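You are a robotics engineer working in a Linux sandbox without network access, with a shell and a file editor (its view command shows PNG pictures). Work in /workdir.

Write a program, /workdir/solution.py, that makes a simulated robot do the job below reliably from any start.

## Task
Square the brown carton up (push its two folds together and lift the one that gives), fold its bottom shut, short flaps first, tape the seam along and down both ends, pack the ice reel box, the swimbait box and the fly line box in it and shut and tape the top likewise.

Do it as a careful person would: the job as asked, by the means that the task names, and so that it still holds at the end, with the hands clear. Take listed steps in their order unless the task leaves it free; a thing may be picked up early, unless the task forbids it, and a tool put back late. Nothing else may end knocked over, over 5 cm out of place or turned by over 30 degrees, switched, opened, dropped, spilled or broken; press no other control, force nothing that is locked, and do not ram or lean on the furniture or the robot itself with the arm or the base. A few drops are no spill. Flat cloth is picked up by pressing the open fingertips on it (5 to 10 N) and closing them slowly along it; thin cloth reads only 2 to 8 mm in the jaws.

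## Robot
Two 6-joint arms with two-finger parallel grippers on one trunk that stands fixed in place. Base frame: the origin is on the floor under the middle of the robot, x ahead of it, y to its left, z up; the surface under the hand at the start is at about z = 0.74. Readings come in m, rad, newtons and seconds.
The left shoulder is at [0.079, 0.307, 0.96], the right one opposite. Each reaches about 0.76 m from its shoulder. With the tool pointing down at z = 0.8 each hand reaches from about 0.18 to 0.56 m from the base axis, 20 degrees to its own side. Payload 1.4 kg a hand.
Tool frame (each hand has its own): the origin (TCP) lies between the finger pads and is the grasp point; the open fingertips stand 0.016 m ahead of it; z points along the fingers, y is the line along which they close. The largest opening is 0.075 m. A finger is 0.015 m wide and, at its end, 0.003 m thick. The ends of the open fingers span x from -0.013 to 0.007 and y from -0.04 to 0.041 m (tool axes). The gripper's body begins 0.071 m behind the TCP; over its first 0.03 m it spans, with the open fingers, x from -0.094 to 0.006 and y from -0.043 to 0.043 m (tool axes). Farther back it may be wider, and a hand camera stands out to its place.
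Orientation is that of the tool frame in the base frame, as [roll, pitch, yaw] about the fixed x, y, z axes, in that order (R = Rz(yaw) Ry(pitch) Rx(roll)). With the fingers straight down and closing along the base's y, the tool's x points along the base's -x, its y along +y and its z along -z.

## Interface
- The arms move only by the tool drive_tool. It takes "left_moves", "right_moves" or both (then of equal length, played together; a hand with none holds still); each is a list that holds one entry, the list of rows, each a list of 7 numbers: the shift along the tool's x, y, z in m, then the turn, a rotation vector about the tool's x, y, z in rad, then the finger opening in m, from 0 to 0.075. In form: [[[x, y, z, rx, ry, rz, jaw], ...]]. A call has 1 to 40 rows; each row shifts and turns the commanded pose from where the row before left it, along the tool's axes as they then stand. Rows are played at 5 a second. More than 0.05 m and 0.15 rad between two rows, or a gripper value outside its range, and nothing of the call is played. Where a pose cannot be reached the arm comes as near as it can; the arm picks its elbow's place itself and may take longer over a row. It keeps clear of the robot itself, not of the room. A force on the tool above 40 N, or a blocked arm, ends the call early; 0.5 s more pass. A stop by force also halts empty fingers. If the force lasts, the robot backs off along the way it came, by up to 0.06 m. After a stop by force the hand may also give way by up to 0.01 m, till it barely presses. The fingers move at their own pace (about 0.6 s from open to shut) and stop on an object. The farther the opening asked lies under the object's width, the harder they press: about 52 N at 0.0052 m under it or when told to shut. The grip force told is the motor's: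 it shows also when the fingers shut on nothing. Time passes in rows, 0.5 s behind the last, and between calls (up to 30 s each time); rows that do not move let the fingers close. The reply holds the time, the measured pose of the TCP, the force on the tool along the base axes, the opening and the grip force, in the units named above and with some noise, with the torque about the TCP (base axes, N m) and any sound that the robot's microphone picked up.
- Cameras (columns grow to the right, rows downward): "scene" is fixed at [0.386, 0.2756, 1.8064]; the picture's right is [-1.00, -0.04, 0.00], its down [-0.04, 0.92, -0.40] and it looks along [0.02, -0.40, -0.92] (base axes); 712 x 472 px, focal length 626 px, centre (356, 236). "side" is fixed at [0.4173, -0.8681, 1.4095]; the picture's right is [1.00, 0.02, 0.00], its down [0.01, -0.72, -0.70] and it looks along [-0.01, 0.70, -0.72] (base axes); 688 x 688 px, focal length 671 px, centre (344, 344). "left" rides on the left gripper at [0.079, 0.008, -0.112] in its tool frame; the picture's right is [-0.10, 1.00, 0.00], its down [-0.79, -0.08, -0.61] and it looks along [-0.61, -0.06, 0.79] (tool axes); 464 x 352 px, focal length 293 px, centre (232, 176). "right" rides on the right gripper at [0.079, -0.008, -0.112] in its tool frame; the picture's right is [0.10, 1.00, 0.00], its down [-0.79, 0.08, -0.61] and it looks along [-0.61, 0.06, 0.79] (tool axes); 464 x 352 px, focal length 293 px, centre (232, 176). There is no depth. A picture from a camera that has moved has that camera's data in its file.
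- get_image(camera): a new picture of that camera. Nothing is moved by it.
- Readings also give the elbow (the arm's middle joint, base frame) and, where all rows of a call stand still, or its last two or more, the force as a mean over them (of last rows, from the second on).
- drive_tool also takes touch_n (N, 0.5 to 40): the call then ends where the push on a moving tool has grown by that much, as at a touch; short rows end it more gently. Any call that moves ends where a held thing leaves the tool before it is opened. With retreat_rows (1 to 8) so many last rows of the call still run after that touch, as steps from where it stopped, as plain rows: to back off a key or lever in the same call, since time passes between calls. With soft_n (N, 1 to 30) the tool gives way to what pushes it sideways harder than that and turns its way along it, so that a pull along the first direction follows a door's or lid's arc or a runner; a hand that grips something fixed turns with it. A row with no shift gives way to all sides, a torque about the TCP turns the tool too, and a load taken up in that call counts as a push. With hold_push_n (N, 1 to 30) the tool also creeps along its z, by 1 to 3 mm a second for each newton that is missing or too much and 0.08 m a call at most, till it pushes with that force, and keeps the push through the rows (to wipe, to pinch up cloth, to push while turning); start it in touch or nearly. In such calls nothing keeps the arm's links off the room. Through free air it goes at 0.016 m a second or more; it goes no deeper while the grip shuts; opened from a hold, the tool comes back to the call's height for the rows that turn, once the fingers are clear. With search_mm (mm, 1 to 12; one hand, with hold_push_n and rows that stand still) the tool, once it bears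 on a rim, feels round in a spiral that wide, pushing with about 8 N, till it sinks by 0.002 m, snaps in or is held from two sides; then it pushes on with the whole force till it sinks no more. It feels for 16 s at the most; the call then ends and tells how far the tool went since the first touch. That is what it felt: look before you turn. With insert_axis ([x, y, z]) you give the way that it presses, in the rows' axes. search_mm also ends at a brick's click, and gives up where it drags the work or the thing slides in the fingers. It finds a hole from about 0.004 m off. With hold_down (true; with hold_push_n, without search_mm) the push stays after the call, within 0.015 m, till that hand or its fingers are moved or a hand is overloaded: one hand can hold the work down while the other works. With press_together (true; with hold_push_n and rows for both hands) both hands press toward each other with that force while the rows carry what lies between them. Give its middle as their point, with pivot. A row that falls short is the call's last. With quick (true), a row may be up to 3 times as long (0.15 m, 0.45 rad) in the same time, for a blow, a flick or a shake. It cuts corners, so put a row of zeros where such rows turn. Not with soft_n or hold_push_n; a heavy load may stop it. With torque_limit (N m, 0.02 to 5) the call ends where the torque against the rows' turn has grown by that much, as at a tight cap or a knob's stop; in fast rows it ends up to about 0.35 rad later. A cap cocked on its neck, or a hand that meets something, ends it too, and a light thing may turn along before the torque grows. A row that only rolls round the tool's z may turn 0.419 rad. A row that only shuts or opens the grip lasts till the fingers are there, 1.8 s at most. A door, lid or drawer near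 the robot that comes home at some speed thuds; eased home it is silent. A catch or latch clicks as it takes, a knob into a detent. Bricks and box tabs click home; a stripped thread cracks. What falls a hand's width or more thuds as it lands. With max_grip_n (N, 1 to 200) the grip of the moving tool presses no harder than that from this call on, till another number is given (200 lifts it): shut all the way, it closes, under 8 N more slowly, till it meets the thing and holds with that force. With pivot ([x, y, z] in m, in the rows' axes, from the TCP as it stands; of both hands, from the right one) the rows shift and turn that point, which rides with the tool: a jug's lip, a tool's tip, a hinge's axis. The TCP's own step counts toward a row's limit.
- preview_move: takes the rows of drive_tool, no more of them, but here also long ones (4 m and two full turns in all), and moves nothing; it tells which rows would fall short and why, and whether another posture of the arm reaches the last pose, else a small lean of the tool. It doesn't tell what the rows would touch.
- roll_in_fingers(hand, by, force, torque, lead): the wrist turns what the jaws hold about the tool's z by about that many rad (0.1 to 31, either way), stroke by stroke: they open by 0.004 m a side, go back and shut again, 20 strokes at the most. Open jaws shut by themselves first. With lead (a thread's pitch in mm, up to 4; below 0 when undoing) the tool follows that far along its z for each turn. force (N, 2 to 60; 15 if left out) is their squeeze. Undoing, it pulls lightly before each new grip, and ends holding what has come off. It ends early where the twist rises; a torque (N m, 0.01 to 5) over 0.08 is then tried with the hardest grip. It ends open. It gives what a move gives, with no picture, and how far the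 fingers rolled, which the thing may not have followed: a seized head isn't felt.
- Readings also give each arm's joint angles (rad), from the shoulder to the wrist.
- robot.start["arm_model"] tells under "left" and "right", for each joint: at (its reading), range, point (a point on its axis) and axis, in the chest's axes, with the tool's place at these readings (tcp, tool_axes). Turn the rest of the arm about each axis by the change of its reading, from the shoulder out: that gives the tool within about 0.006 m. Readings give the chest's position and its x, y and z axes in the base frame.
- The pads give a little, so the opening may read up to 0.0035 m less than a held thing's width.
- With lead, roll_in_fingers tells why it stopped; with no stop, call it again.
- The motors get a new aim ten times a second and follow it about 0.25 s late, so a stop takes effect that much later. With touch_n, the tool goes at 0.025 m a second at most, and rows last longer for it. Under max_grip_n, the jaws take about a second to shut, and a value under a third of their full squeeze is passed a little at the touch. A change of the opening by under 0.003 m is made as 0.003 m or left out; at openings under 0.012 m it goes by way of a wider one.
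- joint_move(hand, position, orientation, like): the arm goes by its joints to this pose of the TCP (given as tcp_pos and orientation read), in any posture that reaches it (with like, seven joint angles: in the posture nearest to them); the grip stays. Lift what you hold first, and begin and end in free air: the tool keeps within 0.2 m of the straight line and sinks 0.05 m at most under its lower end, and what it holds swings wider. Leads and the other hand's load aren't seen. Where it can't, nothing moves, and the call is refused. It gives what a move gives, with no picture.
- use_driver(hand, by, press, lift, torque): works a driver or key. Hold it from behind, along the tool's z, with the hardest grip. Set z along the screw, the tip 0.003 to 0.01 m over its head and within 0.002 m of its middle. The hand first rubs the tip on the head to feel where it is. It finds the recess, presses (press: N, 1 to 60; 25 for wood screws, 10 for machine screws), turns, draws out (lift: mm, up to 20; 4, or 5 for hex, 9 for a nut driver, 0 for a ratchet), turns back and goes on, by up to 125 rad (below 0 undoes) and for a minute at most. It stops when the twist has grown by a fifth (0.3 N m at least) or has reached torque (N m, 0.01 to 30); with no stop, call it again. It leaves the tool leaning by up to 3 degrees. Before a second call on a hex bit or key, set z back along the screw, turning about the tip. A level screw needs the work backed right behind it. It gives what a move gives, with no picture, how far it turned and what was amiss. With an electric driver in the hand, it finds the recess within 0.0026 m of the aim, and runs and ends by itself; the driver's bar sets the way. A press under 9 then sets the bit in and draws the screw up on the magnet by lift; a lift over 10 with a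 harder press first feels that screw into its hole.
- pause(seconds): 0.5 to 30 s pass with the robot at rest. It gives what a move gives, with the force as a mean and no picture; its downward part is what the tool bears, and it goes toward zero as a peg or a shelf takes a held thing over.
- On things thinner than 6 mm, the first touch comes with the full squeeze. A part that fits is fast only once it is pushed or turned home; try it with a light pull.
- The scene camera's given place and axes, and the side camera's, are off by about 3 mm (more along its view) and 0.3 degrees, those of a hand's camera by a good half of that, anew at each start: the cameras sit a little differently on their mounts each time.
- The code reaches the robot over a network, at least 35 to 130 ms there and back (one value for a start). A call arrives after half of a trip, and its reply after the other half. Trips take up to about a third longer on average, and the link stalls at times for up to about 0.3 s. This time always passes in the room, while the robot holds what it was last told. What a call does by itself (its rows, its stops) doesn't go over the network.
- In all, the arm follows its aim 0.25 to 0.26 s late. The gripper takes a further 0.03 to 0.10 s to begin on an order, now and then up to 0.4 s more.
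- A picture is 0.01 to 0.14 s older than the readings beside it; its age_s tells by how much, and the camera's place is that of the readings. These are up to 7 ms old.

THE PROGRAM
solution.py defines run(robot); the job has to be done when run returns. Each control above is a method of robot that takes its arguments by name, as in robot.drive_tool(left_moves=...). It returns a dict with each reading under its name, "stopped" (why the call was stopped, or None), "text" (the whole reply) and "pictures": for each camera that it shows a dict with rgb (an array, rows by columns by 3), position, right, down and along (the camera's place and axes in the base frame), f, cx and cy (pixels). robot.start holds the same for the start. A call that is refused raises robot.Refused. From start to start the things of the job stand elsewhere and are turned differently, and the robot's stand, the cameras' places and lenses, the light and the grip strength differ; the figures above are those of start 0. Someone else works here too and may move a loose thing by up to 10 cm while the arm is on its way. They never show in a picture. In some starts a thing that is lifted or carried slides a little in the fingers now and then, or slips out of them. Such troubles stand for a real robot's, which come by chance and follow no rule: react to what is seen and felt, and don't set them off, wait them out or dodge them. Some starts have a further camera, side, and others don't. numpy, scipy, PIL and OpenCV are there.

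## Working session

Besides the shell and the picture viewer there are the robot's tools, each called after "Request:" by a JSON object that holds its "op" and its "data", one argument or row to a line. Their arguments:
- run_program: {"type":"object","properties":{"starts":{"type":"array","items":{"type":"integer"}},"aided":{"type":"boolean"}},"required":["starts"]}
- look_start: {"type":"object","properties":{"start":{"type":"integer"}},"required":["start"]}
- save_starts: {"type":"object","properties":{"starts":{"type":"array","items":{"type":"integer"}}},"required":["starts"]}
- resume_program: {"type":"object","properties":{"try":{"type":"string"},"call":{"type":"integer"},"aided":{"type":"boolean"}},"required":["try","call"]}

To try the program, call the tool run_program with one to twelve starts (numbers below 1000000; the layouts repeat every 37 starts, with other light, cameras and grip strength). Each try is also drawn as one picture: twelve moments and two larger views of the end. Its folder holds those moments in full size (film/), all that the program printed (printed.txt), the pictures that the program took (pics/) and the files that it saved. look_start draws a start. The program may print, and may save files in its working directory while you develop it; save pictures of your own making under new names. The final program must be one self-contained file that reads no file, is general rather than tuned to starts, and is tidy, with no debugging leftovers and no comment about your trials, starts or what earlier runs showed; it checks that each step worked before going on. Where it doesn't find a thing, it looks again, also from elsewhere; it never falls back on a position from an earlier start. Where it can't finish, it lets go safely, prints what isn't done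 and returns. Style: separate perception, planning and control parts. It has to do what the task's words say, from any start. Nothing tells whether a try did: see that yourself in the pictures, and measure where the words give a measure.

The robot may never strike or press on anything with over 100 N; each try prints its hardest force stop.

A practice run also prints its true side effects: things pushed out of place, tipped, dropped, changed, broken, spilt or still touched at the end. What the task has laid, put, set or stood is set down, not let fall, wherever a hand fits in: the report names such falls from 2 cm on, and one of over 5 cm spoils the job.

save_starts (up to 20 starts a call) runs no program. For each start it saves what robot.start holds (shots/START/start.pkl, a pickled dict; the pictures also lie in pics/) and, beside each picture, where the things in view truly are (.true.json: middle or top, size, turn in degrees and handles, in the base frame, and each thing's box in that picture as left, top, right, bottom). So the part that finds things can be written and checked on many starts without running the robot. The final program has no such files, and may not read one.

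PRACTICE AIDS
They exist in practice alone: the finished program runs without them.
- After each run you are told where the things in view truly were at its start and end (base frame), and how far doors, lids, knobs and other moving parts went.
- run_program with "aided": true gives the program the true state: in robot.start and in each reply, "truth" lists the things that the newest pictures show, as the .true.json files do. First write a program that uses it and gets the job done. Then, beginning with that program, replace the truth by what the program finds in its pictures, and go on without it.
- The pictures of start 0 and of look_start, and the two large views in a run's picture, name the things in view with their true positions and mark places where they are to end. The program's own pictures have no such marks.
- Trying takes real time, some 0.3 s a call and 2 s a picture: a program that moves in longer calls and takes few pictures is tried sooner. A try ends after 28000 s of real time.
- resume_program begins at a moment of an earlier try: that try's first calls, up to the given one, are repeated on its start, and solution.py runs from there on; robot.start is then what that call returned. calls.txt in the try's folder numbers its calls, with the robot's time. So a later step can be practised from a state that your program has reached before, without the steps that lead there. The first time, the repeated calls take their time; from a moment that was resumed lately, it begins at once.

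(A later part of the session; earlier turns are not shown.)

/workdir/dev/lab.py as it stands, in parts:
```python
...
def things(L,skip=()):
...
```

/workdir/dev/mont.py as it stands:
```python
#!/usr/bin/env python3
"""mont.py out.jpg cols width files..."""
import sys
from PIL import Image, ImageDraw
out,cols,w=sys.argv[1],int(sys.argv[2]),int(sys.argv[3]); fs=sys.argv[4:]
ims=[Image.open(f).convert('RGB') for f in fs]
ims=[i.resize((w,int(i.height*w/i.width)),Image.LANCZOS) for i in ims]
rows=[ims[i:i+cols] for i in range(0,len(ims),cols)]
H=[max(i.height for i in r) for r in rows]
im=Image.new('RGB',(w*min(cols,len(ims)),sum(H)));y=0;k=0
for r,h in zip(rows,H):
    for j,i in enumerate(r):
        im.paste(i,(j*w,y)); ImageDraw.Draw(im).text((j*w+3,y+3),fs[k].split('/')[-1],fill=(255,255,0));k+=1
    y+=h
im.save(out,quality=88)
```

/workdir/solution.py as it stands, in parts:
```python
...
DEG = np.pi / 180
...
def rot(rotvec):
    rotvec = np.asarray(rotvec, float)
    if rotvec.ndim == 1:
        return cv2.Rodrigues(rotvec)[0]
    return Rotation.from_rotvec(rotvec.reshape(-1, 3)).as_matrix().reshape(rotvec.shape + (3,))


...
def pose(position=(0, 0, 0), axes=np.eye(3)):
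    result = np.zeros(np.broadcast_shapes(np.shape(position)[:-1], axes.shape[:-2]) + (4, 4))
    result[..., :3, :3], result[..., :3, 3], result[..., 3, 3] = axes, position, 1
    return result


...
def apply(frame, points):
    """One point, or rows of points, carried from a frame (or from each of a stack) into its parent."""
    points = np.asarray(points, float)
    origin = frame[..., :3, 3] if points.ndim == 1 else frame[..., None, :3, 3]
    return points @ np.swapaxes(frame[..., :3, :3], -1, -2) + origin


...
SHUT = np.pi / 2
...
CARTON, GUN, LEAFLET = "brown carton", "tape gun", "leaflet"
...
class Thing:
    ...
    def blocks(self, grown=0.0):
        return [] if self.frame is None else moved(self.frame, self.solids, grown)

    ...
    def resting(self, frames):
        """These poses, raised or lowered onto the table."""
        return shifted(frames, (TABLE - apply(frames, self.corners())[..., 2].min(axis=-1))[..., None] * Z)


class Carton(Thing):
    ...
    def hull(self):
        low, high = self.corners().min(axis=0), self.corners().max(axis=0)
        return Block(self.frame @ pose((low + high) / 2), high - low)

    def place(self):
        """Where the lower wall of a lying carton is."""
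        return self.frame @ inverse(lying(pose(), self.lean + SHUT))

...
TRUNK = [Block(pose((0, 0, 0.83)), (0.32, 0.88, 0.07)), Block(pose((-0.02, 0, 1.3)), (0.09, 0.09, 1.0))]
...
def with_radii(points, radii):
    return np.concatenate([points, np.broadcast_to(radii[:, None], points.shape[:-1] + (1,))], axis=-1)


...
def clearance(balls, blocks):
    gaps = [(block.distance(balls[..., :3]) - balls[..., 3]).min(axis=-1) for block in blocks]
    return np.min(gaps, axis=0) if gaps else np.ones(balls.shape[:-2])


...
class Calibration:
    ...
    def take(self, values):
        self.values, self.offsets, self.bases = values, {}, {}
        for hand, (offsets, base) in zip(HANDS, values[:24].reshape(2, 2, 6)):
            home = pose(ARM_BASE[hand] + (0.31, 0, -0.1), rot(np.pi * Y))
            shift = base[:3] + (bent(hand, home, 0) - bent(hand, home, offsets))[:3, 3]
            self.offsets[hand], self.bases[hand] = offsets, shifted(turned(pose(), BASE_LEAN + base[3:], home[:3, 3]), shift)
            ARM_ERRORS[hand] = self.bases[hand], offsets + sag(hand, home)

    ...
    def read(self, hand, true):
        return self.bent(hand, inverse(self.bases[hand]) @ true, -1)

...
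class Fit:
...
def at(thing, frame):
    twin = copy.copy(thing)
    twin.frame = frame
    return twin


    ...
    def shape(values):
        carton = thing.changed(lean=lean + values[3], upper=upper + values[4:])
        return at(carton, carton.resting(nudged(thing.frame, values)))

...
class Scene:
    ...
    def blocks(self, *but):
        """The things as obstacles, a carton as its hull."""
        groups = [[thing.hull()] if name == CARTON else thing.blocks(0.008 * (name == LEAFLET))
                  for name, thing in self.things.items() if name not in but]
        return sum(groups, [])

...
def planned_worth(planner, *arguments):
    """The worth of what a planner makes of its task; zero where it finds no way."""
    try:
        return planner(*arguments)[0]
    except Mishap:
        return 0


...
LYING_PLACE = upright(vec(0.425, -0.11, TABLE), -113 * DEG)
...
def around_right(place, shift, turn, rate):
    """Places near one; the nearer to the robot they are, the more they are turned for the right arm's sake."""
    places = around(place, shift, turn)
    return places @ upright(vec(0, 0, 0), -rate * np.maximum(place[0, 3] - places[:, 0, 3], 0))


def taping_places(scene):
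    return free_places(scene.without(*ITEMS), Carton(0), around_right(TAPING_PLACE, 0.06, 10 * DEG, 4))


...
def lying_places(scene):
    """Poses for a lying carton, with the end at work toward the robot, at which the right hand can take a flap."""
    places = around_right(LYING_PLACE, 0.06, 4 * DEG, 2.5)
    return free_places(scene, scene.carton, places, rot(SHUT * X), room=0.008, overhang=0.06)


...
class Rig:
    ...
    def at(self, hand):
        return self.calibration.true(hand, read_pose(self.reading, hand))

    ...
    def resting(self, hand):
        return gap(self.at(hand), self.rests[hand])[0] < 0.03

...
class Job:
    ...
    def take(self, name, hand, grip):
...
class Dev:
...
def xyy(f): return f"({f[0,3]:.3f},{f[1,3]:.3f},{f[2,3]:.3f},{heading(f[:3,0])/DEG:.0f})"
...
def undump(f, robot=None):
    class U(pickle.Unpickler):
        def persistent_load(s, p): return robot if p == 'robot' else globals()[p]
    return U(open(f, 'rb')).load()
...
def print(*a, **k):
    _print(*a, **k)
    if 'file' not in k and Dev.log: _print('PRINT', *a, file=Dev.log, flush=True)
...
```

```bash
cd /workdir; cat dev/wrap.py; grep -n "=====\|PRINT" runs/092_start50/log.txt | head -40
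```

```text
# ======================= development wrapper (not part of the program) =======================
import pickle, sys, types, glob, time, traceback, os, builtins
np.set_printoptions(precision=3, suppress=True, linewidth=220)
class Dev:
    truth = {}; fresh = (); calls = 0; clock = 0; log = None; job = None; nview = 0
def dlog(*a):
    print(f'[{Dev.calls} {Dev.clock:.0f}s]', *a, file=Dev.log, flush=True)
class Spy:
    def __init__(s, robot):
        s.robot = robot; s.start = robot.start; s.Refused = robot.Refused; s.note(robot.start)
        if NO_SIDE and 'side' in s.start.get('pictures', {}):
            s.start = dict(s.start); s.start['pictures'] = {k: v for k, v in s.start['pictures'].items() if k != 'side'}
    def note(s, r):
        Dev.clock = r.get('clock', Dev.clock)
        for t in r.get('truth') or []:
            n = t['name'].replace('red ', ''); o = Dev.truth.get(n)
            if o and (n in ITEMS or n == GUN) and n not in [v[0] for v in (Dev.job.rig.held.values() if Dev.job else ())] and (np.linalg.norm(np.subtract(t['centre'], o['centre'])) > .004 or abs(t['yaw'] - o['yaw']) > 3):
                dlog('   MOVED', n, o['centre'], o['yaw'], '->', t['centre'], t['yaw'], t['tilt'])
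        for t in r.get('truth') or []: Dev.truth[t['name'].replace('brown carton ', '').replace('red ', '')] = t
        Dev.fresh = [t['name'].replace('brown carton ', '').replace('red ', '') for t in r.get('truth') or []]
    def __getattr__(s, name):
        def call(**kw):
            r = getattr(s.robot, name)(**kw); Dev.calls += 1; s.note(r)
            if name != 'get_image':
                ex = [l for l in r['text'].split('\n') if l and not l.startswith(('left_', 'right_', 'clock', 'chest', 'left joints', 'right joints', 'stops so far'))]
                if ex: dlog('   !', ex)
            return r
        return call
def state():
    T = Dev.truth
    if 'brown carton' not in T: return ''
    g = lambda n: (f"{T[n]['now']:.0f}" + ('' if n in Dev.fresh else '?')) if n in T else '-'
    c = T['brown carton']
    return f"w{g('right wall')} b " + ' '.join(g(n + ' bottom flap') for n in ('left', 'right', 'front', 'back')) + ' t ' + ' '.join(g(n + ' top flap') for n in ('left', 'right', 'front', 'back')) + f" @{c['centre'][0]:.3f},{c['centre'][1]:.3f},{c['centre'][2]:.3f} y{c['yaw']:.0f} t{c['tilt']:.0f}"
def xyy(f): return f"({f[0,3]:.3f},{f[1,3]:.3f},{f[2,3]:.3f},{heading(f[:3,0])/DEG:.0f})"
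def error(thing):
    T = Dev.truth
    if thing.name not in T: return 'no truth'
    t = T[thing.name]; stale = '' if thing.name in Dev.fresh else '(stale)'
    if thing.name == CARTON:
        mine = [thing.blocks()[k].frame[:3, 3] for k in (6, 9)]
        e = min((m - t['centre'] for m in mine), key=np.linalg.norm)
        ax = np.array(T['front bottom flap']['axis']) if 'front bottom flap' in T else swung(X, Y, t['yaw'] * DEG)
        return f"err{(1000*e).round(1)} {wrap(heading(thing.frame[:3,0])-heading(ax),np.pi)/DEG:+.1f}d lean{thing.lean/DEG:.1f} up{(thing.upper/DEG).round()} {stale} {state()}"
    return f"err{(1000*(thing.frame[:3,3]-t['centre'])).round(1)} {wrap(heading(thing.frame[:3,0])-t['yaw']*DEG,2*np.pi if thing.name==GUN else np.pi)/DEG:+.1f}d tilt{t['tilt']} {stale}"
def caller(skip=('follow', 'play', 'f', 'travel', 'look', 'rest', 'make_way')):
    f = sys._getframe(2); names = []
    while f and f.f_code.co_name in skip: names.append(f.f_code.co_name); f = f.f_back
    return f'{f.f_code.co_name}:{f.f_lineno}' + ('>travel' if 'travel' in names else '')
def patch(cls, name, after):
    old = getattr(cls, name)
    def f(s, *a, **k):
        r = old(s, *a, **k); after(s, r, *a, **k); return r
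    setattr(cls, name, f)
def true_blocks():
    out = {}
    for n, t in Dev.truth.items():
        if 'pivot' in t:
            c, a = np.array(t['centre']), unit(np.array(t['axis'], float)); o = c - t['pivot']; o = unit(o - a * (o @ a))
            short = n.split()[0] in ('left', 'right')
            size = (FLAP, (0.143 if short else 0.213), BOARD) if 'flap' in n else ((0.15, 0.0934, BOARD) if short else (0.22, 0.101, BOARD))
            out[''.join(w[0] for w in n.split()) + ('' if n in Dev.fresh else '?')] = Block(pose(c, np.column_stack([o, a, cross(o, a)])), size)
        elif n in ITEMS and t['tilt'] < 10: out[n[:3]] = Block(upright(vec(*t['centre']), t['yaw'] * DEG), ITEMS[n][1])
        elif n == GUN and t['tilt'] < 10:
            for k, b in enumerate(moved(upright(vec(*t['centre']), t['yaw'] * DEG), tape_gun().solids)): out[f'gun{min(k,2)}' + "'" * (k - 2)] = b
    out['table'] = TABLE_BLOCK
    return out
def contacts(rig, h, near=.003):
    balls = rig.balls(h); o = ''
    for n, b in true_blocks().items():
        if h in rig.held and n[:3] in rig.held[h][0]: continue
        d = b.distance(balls[:, :3]) - balls[:, 3]
        for g, sl in (('f', FINGERS), ('P', PALM), ('L', LINKS), ('H', slice(59, None))):
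            if len(d[sl]) and d[sl].min() < near: k = d[sl].argmin(); o += f" {g}{k % 15 if g == 'f' else k}:{n}{1000*d[sl].min():+.0f}"
    return o
def after_follow(s, r, paths, *a, **k):
    o = caller()
    for h in paths:
        d = inverse(s.sent[h]) @ read_pose(s.reading, h)
        o += f" | {h[0]}{s.at(h)[:3,3]} e{(1000*(read_pose(s.reading,h)[:3,3]-s.sent[h][:3,3])).round()} {np.linalg.norm(rotvec_of(d))/DEG:.1f}d F{s.force(h).round()} g{1000*s.gap(h):.0f}{contacts(s, h)}"
        if h in s.held and s.held[h][0] in Dev.fresh:
            n, g = s.held[h]; f = s.at(h) @ inverse(g); o += f" held{(1000 * (np.array(Dev.truth[n]['centre']) - f[:3, 3]) @ s.at(h)[:3, :3]).round()}"
    dlog(o + (roller_note(s) if 'right' in paths else ''), '' if 'travel' in o else state())
patch(Rig, 'follow', after_follow)
_follow = Rig.follow
def f(s, paths, *a, **k):
    who = caller().split(':')[0]; n = len(next(iter(paths.values())))
    if who not in SPLIT.split(',') or n < 4 or 'travel' in caller(): return _follow(s, paths, *a, **k)
    for i in range(0, n, 2):
        r = _follow(s, {h: p[i:i + 2] for h, p in paths.items()}, *a, **k)
        if KEEP_VIEWS:
            c = 'side' if 'side' in s.calibration.cameras else 'scene'
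            cv2.imwrite(f'snap_{Dev.calls:04d}.png', np.asarray(s.robot.get_image(camera=c)['pictures'][c]['rgb'], np.uint8)[..., ::-1])
    return r
Rig.follow = f
patch(Rig, 'set_fingers', lambda s, r, h, *a, **k: dlog('fingers', h, f"{1000*s.gap(h):.1f}mm {s.reading[h+'_gripper_force']}N"))
patch(Rig, 'pause', lambda s, r, *a: dlog('pause', a, state()))
patch(Lookout, 'locate', lambda s, r, name, views, *a: dlog('LOC', name, xyy(r.frame), [v.camera[:2] for v in views], error(r)))
patch(Lookout, 'search', lambda s, r, thing, *a: dlog('FOUND', r.name, xyy(r.frame), error(r)))
patch(Lookout, 'inspect_flaps', lambda s, r, *a: dlog('FLAPS', xyy(s.scene.carton.frame), error(s.scene.carton)))
patch(Calibration, 'fit', lambda s, r, *a: dlog('CAL', r.hits, r.shown, [(s.offsets[h] / DEG).round(1) for h in HANDS], error(r.thing)))
_view_init = View.__init__
def view_init(s, camera, picture, calibration, arms):
    _view_init(s, camera, picture, calibration, arms)
    s.recipe = (int(np.asarray(picture['rgb'], np.int64).sum()), {k: v for k, v in picture.items() if k != 'rgb'}, [np.float32(a) for a in arms])
View.__init__ = view_init
def keep(kind, *what):
    with open('fits.pkl', 'ab') as h: Dump(h).dump((Dev.calls, kind, dict(Dev.truth), *what))
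_refined = refined
def after_load(s, g, hand, *a, **k):
    n = s.rig.held[hand][0]; t = Dev.truth.get(n); f = s.scene.things[n].frame; o = ''
    if t:
        o = f"err{(1000*(f[:3,3]-t['centre']) @ f[:3,:3]).round(1)}"
        if n == GUN: o += f" handle{(1000*(apply(f,HANDLE)-t['handles'][0]) @ f[:3,:3]).round(1)}"
    dlog('LOAD', n, g[:3, 3].round(4), g[:3, 2].round(3), o, '' if n in Dev.fresh else '(stale)')
patch(Lookout, 'inspect_load', after_load)
def refined(views, thing, *a):
    fit = _refined(views, thing, *a)
    if sys._getframe(1).f_code.co_name in ('glance', '<genexpr>', 'inspect_flaps', 'inspect_load') and sys._getframe(2).f_code.co_name != 'find':
        dlog('   fit', thing.name, fit.hits, fit.shown, f'{fit.share:.2f}'); keep('refined', views, thing, a, fit.thing)
    return fit
_find = find
def find(views, thing, *a):
    fit = _find(views, thing, *a); dlog('   find', thing.name, fit.hits, fit.shown, f'{fit.share:.2f}', len(views)); keep('find', views, thing, a, fit.thing); return fit
_wfr = with_flap_read
def with_flap_read(views, carton, index, hiding, trust=2.0):
    r = _wfr(views, carton, index, hiding, trust)
    if abs(r.upper[index] - carton.upper[index]) > 12 * DEG: dlog('   flap', index, round(carton.upper[index] / DEG), '->', round(r.upper[index] / DEG)); keep('flap', views, carton, (hiding, index, trust), r)
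    return r
class Dump(pickle.Pickler):
    def persistent_id(s, o):
        if isinstance(o, Spy): return 'robot'
        if isinstance(o, View): return ('view', o.camera, o.frame, *o.recipe)
        if isinstance(o, (type, types.FunctionType)) and globals().get(o.__name__) is o: return o.__name__
    def reducer_override(s, o):
        if globals().get(type(o).__name__) is type(o) and hasattr(o, '__dict__') and type(o).__module__ == Dev.__module__: return (object.__new__, (type(o),), o.__dict__)
        return NotImplemented
def dump(o, f):
    with open(f, 'wb') as h: Dump(h).dump(o)
    np.savetxt(f[:-3] + 'key', state_key(o[0].rig.reading))
def state_key(r): return vec(r['clock'] / 1000, *r['left_tcp_pos'], *r['right_tcp_pos'], *r['left_joint angles'], *r['right_joint angles'])
def undump(f, robot=None):
    class U(pickle.Unpickler):
        def persistent_load(s, p): return robot if p == 'robot' else globals()[p]
    return U(open(f, 'rb')).load()
def run(robot):
    Dev.log = open('log.txt', 'w'); spy = Spy(robot); first = 0; t0 = time.time()
    if robot.start['clock'] > 0:
        f = os.environ.get('STATE') or RESUME
        if not f.endswith('pkl'):
            f = min(glob.glob('/workdir/runs/*/state_*.key'), key=lambda p: np.abs(np.loadtxt(p) - state_key(robot.start)).sum())[:-3] + 'pkl'
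            print('state', f[14:], np.abs(np.loadtxt(f[:-3] + 'key') - state_key(robot.start)).sum().round(3))
        job, first, Dev.calls, Dev.truth = undump(f, spy); job.rig.reading = robot.start if 'left_tcp_pos' in robot.start else job.rig.reading
        Dev.fresh = (); job.rig.calibration.take(job.rig.calibration.values)
    else: job = Job(spy)
    Dev.job = job
    for k, (name, step) in enumerate(job.steps()):
        if k < first: continue
        if k >= STOP_BEFORE: break
        job.rig.pause(0.5); dump((job, k, Dev.calls, Dev.truth), f'state_{k}.pkl'); dlog('=====', k, name, f'real={time.time()-t0:.0f}')
        try: step()
        except Exception:
            tb = traceback.extract_tb(sys.exc_info()[2]); print('FAILED', k, name, repr(sys.exc_info()[1]), '<'.join(f'{f.name}:{f.lineno}' for f in tb[::-1][:6])); return
    job.rig.pause(0.5); dump((job, k + (k < STOP_BEFORE), Dev.calls, Dev.truth), f'state_{k + (k < STOP_BEFORE)}.pkl')
    print(f'end call {Dev.calls} t={Dev.clock:.0f} real={time.time()-t0:.0f}', state())
_print = builtins.print
def print(*a, **k):
    _print(*a, **k)
    if 'file' not in k and Dev.log: _print('PRINT', *a, file=Dev.log, flush=True)
def revive(robot, f):
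    """For experiments at any call: the job of an earlier state, with the hands where they are now."""
    Dev.log = open('log.txt', 'w'); spy = Spy(robot)
    job, _, _, truth = undump('/workdir/runs/' + f, spy); Dev.truth = {**truth, **Dev.truth}; Dev.job = job; rig = job.rig; rig.calibration.take(rig.calibration.values)
    rig.reading = robot.start if 'left_tcp_pos' in robot.start else spy.pause(seconds=.5)
    rig.sent = {h: read_pose(rig.reading, h) for h in HANDS}
    rig.openings = {h: 0 if rig.reading[h + '_gripper_force'] > 2 else min(rig.gap(h), OPEN) for h in HANDS}
    return job
_tape_contrasts = tape_contrasts if 'tape_contrasts' in globals() else None
def tape_contrasts(*a):
    r = _tape_contrasts(*a); dlog('TAPE', r.round(2)); return r
def roller_note(rig):
    if rig.held.get('right', [0])[0] != GUN or GUN not in Dev.truth or 'handles' not in Dev.truth[GUN]: return ''
    F = inverse(rig.scene.carton.frame); g = F @ rig.at('right') @ inverse(rig.held['right'][1]); t = Dev.truth[GUN]
    c, h = (apply(F, vec(*p)) for p in (t['centre'], t['handles'][0]))
    a = np.arctan2((c - h)[2], (c - h)[0]) - np.arctan2(.017, .091); r = c + ROLLER[0] * swung(X, Z, a) + ROLLER[1] * swung(Z, -X, a)
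    return f" roller{(1000*apply(g, ROLLER)).round()} true{(1000*r).round()}" if abs(r[1]) < .03 and abs(r[0]) < .2 else ''
2:[1 1s] ===== 0 finding the things real=1
32:[32 73s] ===== 1 making room real=87
50:PRINT trying again: the swimbait box is not where it was
99:[64 136s] ===== 2 laying the carton straight real=194
108:[74 152s] ===== 3 squaring the carton up real=209
139:[95 200s] ===== 4 standing the carton bottom up real=256
148:PRINT trying again: there is no place for the carton
175:PRINT trying again: there is no place for the carton
201:PRINT trying again: there is no place for the carton
226:PRINT trying again: there is no place for the carton
251:PRINT trying again: there is no place for the carton
276:PRINT trying again: there is no place for the carton
301:PRINT FAILED 4 standing the carton bottom up Stuck('too many attempts have failed') achieve:2632<stand_up:2780<run:3243
```

```bash
cd /workdir; sed -n 96,150p runs/092_start50/log.txt | cut -c1-230; cat > /tmp/a.py <<'E'
exec(open('/workdir/solution.py').read()); Dev.log=open('/dev/null','w')
job=undump('/workdir/runs/092_start50/state_4.pkl')[0]; job.rig.calibration.take(job.rig.calibration.values)
s=job.scene
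print({n:xyy(t.frame) for n,t in s.things.items()}, s.table.round(2))
print(xyy(job.squaring_place), job.squaring_worth, xyy(s.carton.place()), s.carton.lean/DEG)
tp=taping_places(s); print(len(tp), xyy(tp[0]))
print(planned_worth(plan_stand_up,s,tp))
try: lp=lying_places(s); print(len(lp))
except Exception as e: print(e)
places = around_right(LYING_PLACE, 0.06, 4 * DEG, 2.5)
carton=s.carton
frames = carton.resting(places @ pose(axes=rot(SHUT*X)))
rim = apply(frames, at(carton, pose()).hull().rim(0, 0.03))
for n in s.things:
  if n!=CARTON: print(n, clearance(with_radii(rim, np.zeros(rim.shape[1])), s.blocks(*set(s.things)-{n})).max())
print(clearance(with_radii(rim, np.zeros(rim.shape[1])), TRUNK).max(), clearance(with_radii(rim, np.zeros(rim.shape[1])), s.blocks(CARTON)+TRUNK).max())
E
python3 /tmp/a.py
```

```text
[63 134s]    find ice reel box 70 105 0.67 2
[63 134s] LOC ice reel box (0.465,0.356,0.760,75) ['sc', 'le'] err[-2.7  3.9  0. ] -0.0d tilt0 
[64 136s] pause (0.5,) w2 b 0 -0 0 0 t 0 -0 0? 0 @0.276,-0.104,0.742 y-73 t0
[64 136s] ===== 2 laying the carton straight real=194
[65 141s] approach:2668>travel | l[ 0.248 -0.038  0.794] e[ 0.  0. -2.] 0.5d F[ 1. -1. -1.] g0 
[66 143s] approach:2668>travel | r[ 0.333 -0.326  0.794] e[ 0. -2.  0.] 0.5d F[-1.  0.  0.] g0 
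[69 143s]    fit brown carton 280 308 0.91
[69 143s] LOC brown carton (0.294,-0.177,0.746,-73) ['sc', 'le', 'ri'] err[-3.5 -1.  -0.2] -0.5d lean-88.0 up[0. 0. 0. 0.]  w2 b 0 -0 0 0 t 0 -0 0 0 @0.276,-0.104,0.742 y-73 t0
[70 150s] slide:2748 | l[0.411 0.027 0.793] e[ 1.  1. -2.] 0.3d F[ 0. -0. -2.] g0 | r[ 0.344 -0.266  0.794] e[-0.  1.  0.] 0.5d F[0. 0. 0.] g0 w2 b 0 -0 0 0 t 0 -0 0 0 @0.395,-0.041,0.742 y-102 t0
[73 150s]    fit brown carton 313 387 0.81
[73 150s] LOC brown carton (0.373,-0.114,0.746,-102) ['sc', 'le', 'ri'] err[-6.1  0.6 -0.2] -0.2d lean-88.0 up[0. 0. 0. 0.]  w2 b 0 -0 0 0 t 0 -0 0 0 @0.395,-0.041,0.742 y-102 t0
[74 152s] pause (0.5,) w2 b 0 -0 0 0 t 0 -0 0 0 @0.395,-0.041,0.742 y-102 t0
[74 152s] ===== 3 squaring the carton up real=209
[75 152s]    fit tape gun 7 11 0.64
[75 152s] LOC tape gun (0.363,-0.549,0.769,12) ['sc'] err[-0.6 -2.9  0. ] +2.5d tilt0 (stale)
[75 152s]    fit ice reel box 33 33 1.00
[75 152s] LOC ice reel box (0.466,0.353,0.760,76) ['sc'] err[-2.2  1.3  0. ] +0.9d tilt0 
[75 152s]    fit fly line box 33 34 0.97
[75 152s] LOC fly line box (0.430,0.228,0.757,144) ['sc'] err[-3.4 -1.3  0.5] +0.2d tilt0 
[75 152s]    fit swimbait box 38 45 0.84
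[75 152s] LOC swimbait box (0.341,0.325,0.755,-133) ['sc'] err[-3.7 -1.   0. ] +0.5d tilt0 
[76 156s] approach:2668>travel | l[0.416 0.097 0.787] e[ 0.  1. -1.] 0.2d F[0. 0. 1.] g0 
[77 157s] approach:2668>travel | r[ 0.334 -0.282  0.804] e[1. 0. 1.] 0.2d F[-1.  0.  1.] g75 
[80 157s]    fit brown carton 198 215 0.92
[80 157s] LOC brown carton (0.374,-0.114,0.746,-102) ['sc', 'le', 'ri'] err[-5.5 -0.1 -0.2] +0.2d lean-88.0 up[0. 0. 0. 0.]  w2 b 0 -0 0 0 t 0 -0 0 0 @0.395,-0.041,0.742 y-102 t0
[81 159s] square:2763 | l[0.416 0.096 0.75 ] e[1. 0. 3.] 0.3d F[2. 3. 7.] g0 f1:table-5 | r[ 0.334 -0.283  0.765] e[-1.  0.  4.] 0.5d F[-1. -1. 11.] g75 f0:table-3 w2 b 0 -0 0 0 t 0 -0 0 0 @0.395,-0.041,0.742 y-102 t0
[83 169s] square:2766 | l[0.411 0.082 0.748] e[-3. -8. 11.] 3.5d F[ 0.  2. 10.] g0 f2:lw-1 f0:table-7 | r[ 0.367 -0.119  0.919] e[-4. -6.  1.] 1.2d F[-2. -2.  6.] g75 f1:bw-1 f1:rw-3 w88 b 0 -0 0 0 t 0 -0 0 0 @0.396,-0.038,0.743 y
[84 170s] square:2767 | r[ 0.37  -0.109  0.919] e[ 1. 13. 17.] 5.2d F[ 1.  0. 23.] g74 f1:bw+3 f1:rw-3 w95 b 0 -0 0 0 t 0 -0 0 0 @0.396,-0.038,0.743 y-102 t1
[85 174s] square:2768 | l[0.438 0.204 0.88 ] e[ 0.  0. -0.] 0.2d F[ 3. -0. -0.] g0 w96 b 0 -0 0 0 t 0 -0 0 0 @0.396,-0.038,0.742 y-102 t0
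[86 178s] square:2769 | r[ 0.388 -0.01   0.867] e[-5. -4. 14.] 0.8d F[ 1. -3. 21.] g75 f1:bw-1 f1:rw-4 w135 b 0 -0 0 0 t 0 -0 0 0 @0.395,-0.042,0.742 y-102 t0
[87 186s] pause (8,) w135 b 0 -0 0 0 t 0 -0 0 0 @0.395,-0.042,0.742 y-102 t0
[88 191s] square:2771 | r[ 0.36  -0.161  0.942] e[-1.  1. -1.] 0.4d F[-1. -1. -0.] g75 w82 b 0 -0 0 0 t 0 -0 0 0 @0.391,-0.058,0.742 y-102 t0
[89 191s]    fit brown carton 53 64 0.83
[89 191s]    fit brown carton 39 60 0.65
[89 191s]    fit brown carton 28 72 0.39
[90 194s] inspect:2515>travel | l[0.345 0.152 0.884] e[ 1.  1. -1.] 0.4d F[ 0. -0.  0.] g0 
[92 198s] inspect:2515>travel | r[ 0.322 -0.277  0.848] e[-0. -3.  0.] 0.6d F[-0.  0.  0.] g75 
[94 198s]    fit brown carton 238 337 0.71
[94 198s]    fit brown carton 234 337 0.69
[94 198s]    fit brown carton 169 354 0.48
[94 198s]    fit brown carton 71 262 0.27
[94 198s] LOC brown carton (0.386,-0.070,0.818,-102) ['le', 'ri', 'sc'] err[-2.9 -0.6 -0.2] -0.5d lean-8.9 up[-0. -0. -0. -0.]  w82 b 0 -0 0 0 t 0 -0 0 0 @0.391,-0.058,0.742 y-102 t0
[95 200s] pause (0.5,) w82 b 0 -0 0 0 t 0 -0 0 0 @0.391,-0.058,0.742 y-102 t0
[95 200s] ===== 4 standing the carton bottom up real=256
[96 200s]    fit tape gun 0 0 0.00
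[96 200s] LOC tape gun (0.363,-0.549,0.769,12) ['sc'] err[-0.6 -2.9  0. ] +2.5d tilt0 (stale)
[96 200s]    fit ice reel box 33 33 1.00
[96 200s] LOC ice reel box (0.466,0.353,0.760,76) ['sc'] err[-2.   0.8  0. ] +1.2d tilt0 
[96 200s]    fit fly line box 32 33 0.97
[96 200s] LOC fly line box (0.430,0.228,0.757,144) ['sc'] err[-3.4 -1.   0.5] +0.2d tilt0 
[96 200s]    fit swimbait box 38 45 0.84
[96 200s] LOC swimbait box (0.341,0.325,0.755,-133) ['sc'] err[-3.7 -0.9  0. ] +0.6d tilt0 
PRINT trying again: there is no place for the carton
[97 202s] withdraw:2394 | l[0.346 0.152 0.885] e[ 1. -0. -0.] 0.2d F[-1. -0. -0.] g0 | r[ 0.321 -0.278  0.847] e[-0. -1. -0.] 0.1d F[-1.  0.  0.] g75 w82 b 0 -0 0 0 t 0 -0 0 0 @0.391,-0.058,0.742 y-102 t0
[98 204s] clear_hands:2647>travel | l[0.267 0.439 0.96 ] e[ 1. -2. -0.] 0.4d F[1. 1. 1.] g0 
{'brown carton': '(0.386,-0.070,0.818,-102)', 'leaflet': '(0.542,-0.220,0.740,-2)', 'tape gun': '(0.363,-0.549,0.769,12)', 'ice reel box': '(0.466,0.353,0.760,76)', 'fly line box': '(0.430,0.228,0.757,144)', 'swimbait box': '(0.341,0.325,0.755,-133)'} [[ 1.   -0.1  -0.84]
 [-1.    0.    0.15]
 [-0.71  0.71 -0.18]
 [-1.    0.06  0.14]
 [ 1.   -0.   -0.84]
 [ 0.    1.   -0.43]
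 [ 0.45  0.89 -0.66]
 [-0.71 -0.71 -0.49]
 [-0.04 -1.   -0.85]
 [ 0.71 -0.71 -1.13]
 [ 0.78  0.62 -0.77]
 [-0.   -1.   -0.88]
 [ 0.24 -0.97 -1.02]
 [ 0.71  0.71 -0.75]
 [ 0.77  0.64 -0.76]]
(0.395,-0.045,0.740,-101) 0.06115241730870685 (0.388,-0.059,0.740,-102) -8.867688517667231
60 (0.380,-0.190,0.867,-60)
0.04403864056994368
there is no place for the carton
leaflet 0.004055142465868219
tape gun 0.31279584954648865
ice reel box 0.34032439686365906
fly line box 0.22551772620722646
swimbait box 0.28927768615836824
0.16421447223352367 0.004055142465868219
```

```bash
cd /workdir; cat src/44_plan_flaps.py; ls runs | awk -F_start '{k=$2%37; if (k==13||k==31||k==2||k==27) print}' | tail -12
```

```text
# ----------------------------------------------------------------------------------------------
# Planning: folding flaps. The carton is light and slides, so flaps are pressed from above or pinched
# ----------------------------------------------------------------------------------------------

TIP_HEEL, TIP_TOE, SLANT = vec(-0.013, 0, 0.016), vec(0.007, 0, 0.016), vec(-0.034, 0, -0.015)
PINCH_OPENING, STRADDLE = 0.03, 0.06
CREASE_MOMENT, SQUEEZE = 1.9, 5
BENDS, TUCK, SPRINGS_TO = vec(100, 100, 83, 83) * DEG, 52 * DEG, 0.58
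BENT, FOLDED, CREASED = 35 * DEG, 48 * DEG, 82 * DEG


def both_fingers(opening):
    finger = FINGER_BALLS + (0, opening / 2, 0, 0)
    return np.vstack([finger, finger * (1, -1, 1, 1)])


def pinches(carton, flaps=range(4)):
    """Tool poses in the carton's frame that pinch an upper flap, poses clear of it to come from, and their worth."""
    turn, camera, along, depth, rising = grid(np.arange(-70, 71, 10) * DEG, vec(-1, 1), np.linspace(-1, 1, 7),
                                              vec(0, 0.012), vec(0, 1))
    axes = tool_axes(swung(-X, Y, turn), camera[:, None] * swung(Y, X, turn))
    fingers = both_fingers(PINCH_OPENING)
    alone, grips, hovers, scores = at(carton, pose()), [], [], []
    for index in flaps:
        board = carton.solids[3 * index + 1]
        spots = depth[:, None] * X + along[:, None] * (board.half[1] - 0.022) * Y
        back = unit(1.5 * rising[:, None] * X - axes[:, :, 2])
        ways = board.frame @ placed(TIP, axes, spots + np.arange(0, 0.101, 0.01)[:, None, None] * back)
        clear = clearance(moved_balls(ways, fingers), [alone.hull()]) > 0.012
        room = np.minimum(clearance(moved_balls(ways[:6], fingers), alone.without_flap(index)).min(axis=0),
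                          clearance(moved_balls(ways[0], PALM_BALLS), alone.blocks()))
        grips.append(ways[0])
        hovers.append(ways[clear.argmax(axis=0), np.arange(len(axes))])
        scores.append(clear[-1] * np.minimum(PER_METRE * room + 0.05, AMPLE) - 0.03 * np.abs(along) - 2 * depth)
    grips, hovers, scores = map(np.concatenate, (grips, hovers, scores))
    return grips[scores > 0.1], hovers[scores > 0.1], scores[scores > 0.1]


def pinch_worths(scene, hand, grips, hovers, score):
    """The worth of coming to each of these grips."""
    halfway = shifted(grips, (hovers - grips)[:, :3, 3] / 2)
    return worth(hand, [grips, halfway, hovers], PINCH_OPENING, scene.blocks(CARTON) + [TABLE_BLOCK], score=score)


def flatness(angle):
    """From 0 for an upright flap to 1 for one that is flat enough to be pressed from above."""
    return np.clip(angle / (50 * DEG), 0, 1)


def on_flap(side, angle, axes, along, hooked):
    """The pose that sets the shut fingertips on a flap's face or, hooked, their slanted back on its free edge."""
    out, face = swung(Z, -side, angle), swung(side, Z, angle)
    nearer = -np.sign(axes[..., 1] @ (face + Z))[..., None] * Y
    point = np.where(hooked[..., None], SLANT + 0.010 * nearer + 0.4 * flatness(angle) * (TIP_HEEL - SLANT), TIP)
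    spot = crease(side) + np.where(hooked, FLAP, FLAP - 0.024)[..., None] * out + along[..., None] * cross(Z, side)
    sunk = np.max([dot(point - corner - 0.003 * nearer, face @ axes) for corner in (TIP_HEEL, TIP_TOE)], axis=0)
    return placed(point, axes, spot + (BOARD / 2 + np.maximum(sunk, 0))[..., None] * face)


class Clasp:
    """A hand's way to a hold on the carton, its opening on that way, and to what it then shuts, how hard."""

    def __init__(self, hand, tools, astride=False):
        self.hand, self.tools = hand, np.asarray(tools)
        self.opening, self.shut, self.force = (STRADDLE, 0.026, 15) if astride else (PINCH_OPENING, 0, 200)


def plan_straddle(scene, index):
    """The worth and the way down astride an end wall, with one finger outside it and the other on its folded flap."""
    carton, side = scene.carton, SIDES[index]
    seat, across = carton.seat(index), cross(Z, side)
    tilt, camera, along = grid(np.arange(-45, 46, 3) * DEG, vec(-1, 1), np.arange(-0.03, 0.031, 0.01))
    axes = tool_axes(swung(-Z, across, tilt), camera[:, None] * across)
    spots = crease(side) - 0.015 * side + along[:, None] * across
    over, high, low = (seat @ placed(TIP, axes, spots + height * Z) for height in (0.095, 0.05, -0.037))
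    beside = [block for k in LONGS for block in carton.blocks()[3 * k:3 * k + 2]] + scene.blocks(CARTON)
    ways, scores = [], []
    for hand in HANDS:
        outward = cross(unit((seat[:3, 3] - ARM_BASE[hand]) * (1, 1, 0)), Z)
        ways.append(np.array([placed(TIP, rot(18 * DEG * outward) @ over[:, :3, :3], apply(over, TIP)), high, low]))
        scores.append(worth(hand, ways[-1], STRADDLE, beside) - np.abs(along))
    hand, k = best(np.array(scores), "crease a short flap")
    return scores[hand][k], Clasp(HANDS[hand], ways[hand][:, k], astride=True)


def plan_tuck(scene):
    """The worth, clasps on the first short flap and on a long one, and both hands' ways from there.

    A leaning carton folds flat under a push from its ends. So the hands set the walls square and bend the short
    flap in between the long ones, where it keeps the walls so. The last poses are clear of the carton.
    """
    carton = scene.carton
    square = carton.changed(lean=-0.15 * carton.lean)
    bends = np.maximum(vec(0, 0.25, 0.5, 0.75, 1, 0.8, SPRINGS_TO) * TUCK, carton.upper[0])
    stages = [carton, carton.changed(lean=0.4 * carton.lean)] + [square.folded([0], bend) for bend in bends]

    def candidates(hand, index):
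        grips, hovers, fits = pinches(carton, [index])
        rides = [stage.blocks()[3 * index + 1].frame @ inverse(carton.solids[3 * index + 1].frame) for stage in stages]
        score = pinch_worths(scene, hand, rides[0] @ grips, rides[0] @ hovers, fits)
        for ride, stage in zip(rides[2::2], stages[2::2]):
            score = worth(hand, [ride @ grips], 0.012, scene.blocks(CARTON) + stage.without_flap(index), slack=0.002, score=score)
        tools = np.array([rides[0] @ hovers] + [ride @ grips for ride in rides] + [rides[-1] @ hovers])
        return tools, worth(hand, tools[-1:], PINCH_OPENING, scene.blocks(CARTON) + stages[-1].blocks(), slack=0.004, score=score)

    def tuck(choice):
        hand, long_flap = choice
        tools, scores = {}, {}
        for each, index in ((hand, 0), (OTHER[hand], long_flap)):
            tools[each], scores[each] = candidates(each, index)
        picks, score = best_pair({each: ways[::2] for each, ways in tools.items()}, scores,
                                 dict.fromkeys(HANDS, PINCH_OPENING), "set the walls square")
        ways = {each: tools[each][:, picks[each]] for each in tools}
        return score, [Clasp(each, way[:2]) for each, way in ways.items()], {each: way[2:] for each, way in ways.items()}

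    return best_plan(tuck, itertools.product(HANDS, LONGS))


def backings(scene, index, hand):
    """Candidate ways that set the shut fingertips on the middle of a wall, just under its flap; and their worth."""
    carton, side, axes = scene.carton, SIDES[index], attitudes(range(20, 91, 10), 20)
    axes = axes[-axes[:, :, 2] @ side > 0.35]
    tools = shifted(on_flap(side, 0, axes, np.zeros(len(axes)), np.zeros(len(axes), bool)), -0.068 * Z)
    ways = carton.seat(index) @ np.array([shifted(tools, 0.03 * side), tools])
    body = clearance(arm_balls(hand, ways[1], 0)[:, FINGERS.stop:], [carton.hull()])
    return ways, worth(hand, ways, 0, scene.blocks(CARTON) + [TABLE_BLOCK], score=PER_METRE * body)


def folding_forces(outward, length, angles, tools, hooked):
    """The forces that bend a crease of this length, square to the finger's slant or to the flap, whichever touch."""
    slant = tools[:, :3, :3] @ (SLANT - TIP_HEEL)
    slope = np.arctan2(slant[:, 2], -slant @ outward) if hooked else SHUT
    on_edge = np.clip((SHUT - angles - slope) / (15 * DEG) + 0.5, 0, 1) * hooked
    lean = np.minimum(slope, SHUT - angles)
    lever = (FLAP - 0.024 * (1 - on_edge)) * np.sin(lean + angles)
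    return -(CREASE_MOMENT * length * (1 + 0.25 * angles) / lever)[:, None] * swung(Z, outward, lean)


def fold_with(scene, index, hand):
    """One hand pushes a flap over while the other backs the wall opposite.

    Gives the worth, both strokes, and the free poses that the hands come from and leave to.
    """
    carton, side, holder = scene.carton, SIDES[index], OTHER[hand]
    seat, axes = carton.seat(index), attitudes(range(10, 81, 10), 20)
    back = axes @ (SLANT - TIP_HEEL)
    hooks, pushes = (back[:, 2] > 0.014) & (-back @ side > 0.02), (-axes[:, :, 2] @ side > 0.3) & (index in SHORTS)
    pick, along, rise = grid(np.flatnonzero(hooks | pushes), vec(-0.14, 0, 0.14) * span(side), vec(0, 30) * DEG)

    def way(angles, k=slice(None)):
        turns = [rot(rise[k][..., None] * np.clip(angle / DEG - 40, 0, 50) / 50 * cross(side, Z)) for angle in angles]
        return seat @ np.array([on_flap(side, angle, turn @ axes[pick[k]], along[k], ~pushes[pick[k]])
                                for angle, turn in zip(angles, turns)])

    def clear_of(angle, k=slice(None)):
        outward = 0.03 * seat[:3, :3] @ side + 0.06 * np.sin(angle) * Z
        return shifted(way([angle], k)[0], np.where(pushes[pick[k], None], outward, 0.04 * Z))

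    first, last = carton.upper[index], BENDS[index]
    angles = np.linspace(first, last, 5)
    folding = np.concatenate([[clear_of(first), clear_of(SPRINGS_TO * last)], way(angles)])
    others = [block for block in carton.without_flap(index) if block.frame[2, 3] > seat[2, 3] - 0.01]
    score = worth(hand, folding, 0, scene.blocks(CARTON) + others, slack=0.002)
    for tool, angle in zip(folding[2:], angles):
        body = arm_balls(hand, tool[score > 0], 0)[:, PALM.start:]
        score[score > 0] = np.minimum(score[score > 0], PER_METRE * clearance(body, moved(seat, [flap(side, angle)])))
    backing, hold = backings(scene, index ^ 1, holder)
    picks, score = best_pair({hand: folding, holder: backing[[0, 0] + [1] * len(angles)]},
                             {hand: score - np.abs(along) / 2 - rise / 50, holder: hold},
                             dict.fromkeys(HANDS, 0), "fold a flap", count=70)
    angles = np.append(first, np.linspace(first, last, 13))
    tools = way(angles, picks[hand])
    forces = folding_forces(seat[:3, :3] @ side, span(side), angles, tools, not pushes[pick[picks[hand]]])
    forces[0] = 0
    (comes, leaves), (hover, back) = folding[:2, picks[hand]], backing[:, picks[holder]]
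    strokes = Stroke(hand, tools, forces), Stroke(holder, [back] * len(angles), -forces * (1, 1, 0))
    return score, strokes, {hand: comes, holder: hover}, {hand: leaves, holder: hover}


def plan_fold(scene, index):
    """A flap opposite that is bent in already gives way where the hand brushes it."""
    if BENT < scene.carton.upper[index ^ 1] < TUCK:
        scene = scene.having(scene.carton.folded([index ^ 1], TUCK))
    return best_plan(functools.partial(fold_with, scene, index), HANDS)


074_start2
077_start2
080_start13
080_start2
081_start31
089_start27
090_start13
092_start39
092_start50
092_start68
```

```bash
cd /workdir; ls runs/092_start50/film | head -20; python3 dev/mont.py v/a.jpg 1 900 $(ls runs/092_start50/film/* | tail -1)
```

```text
00_0s.png
01_35s.png
02_73s.png
03_101s.png
04_130s.png
05_150s.png
06_191s.png
07_211s.png
08_239s.png
09_266s.png
10_278s.png
11_285s.png
```

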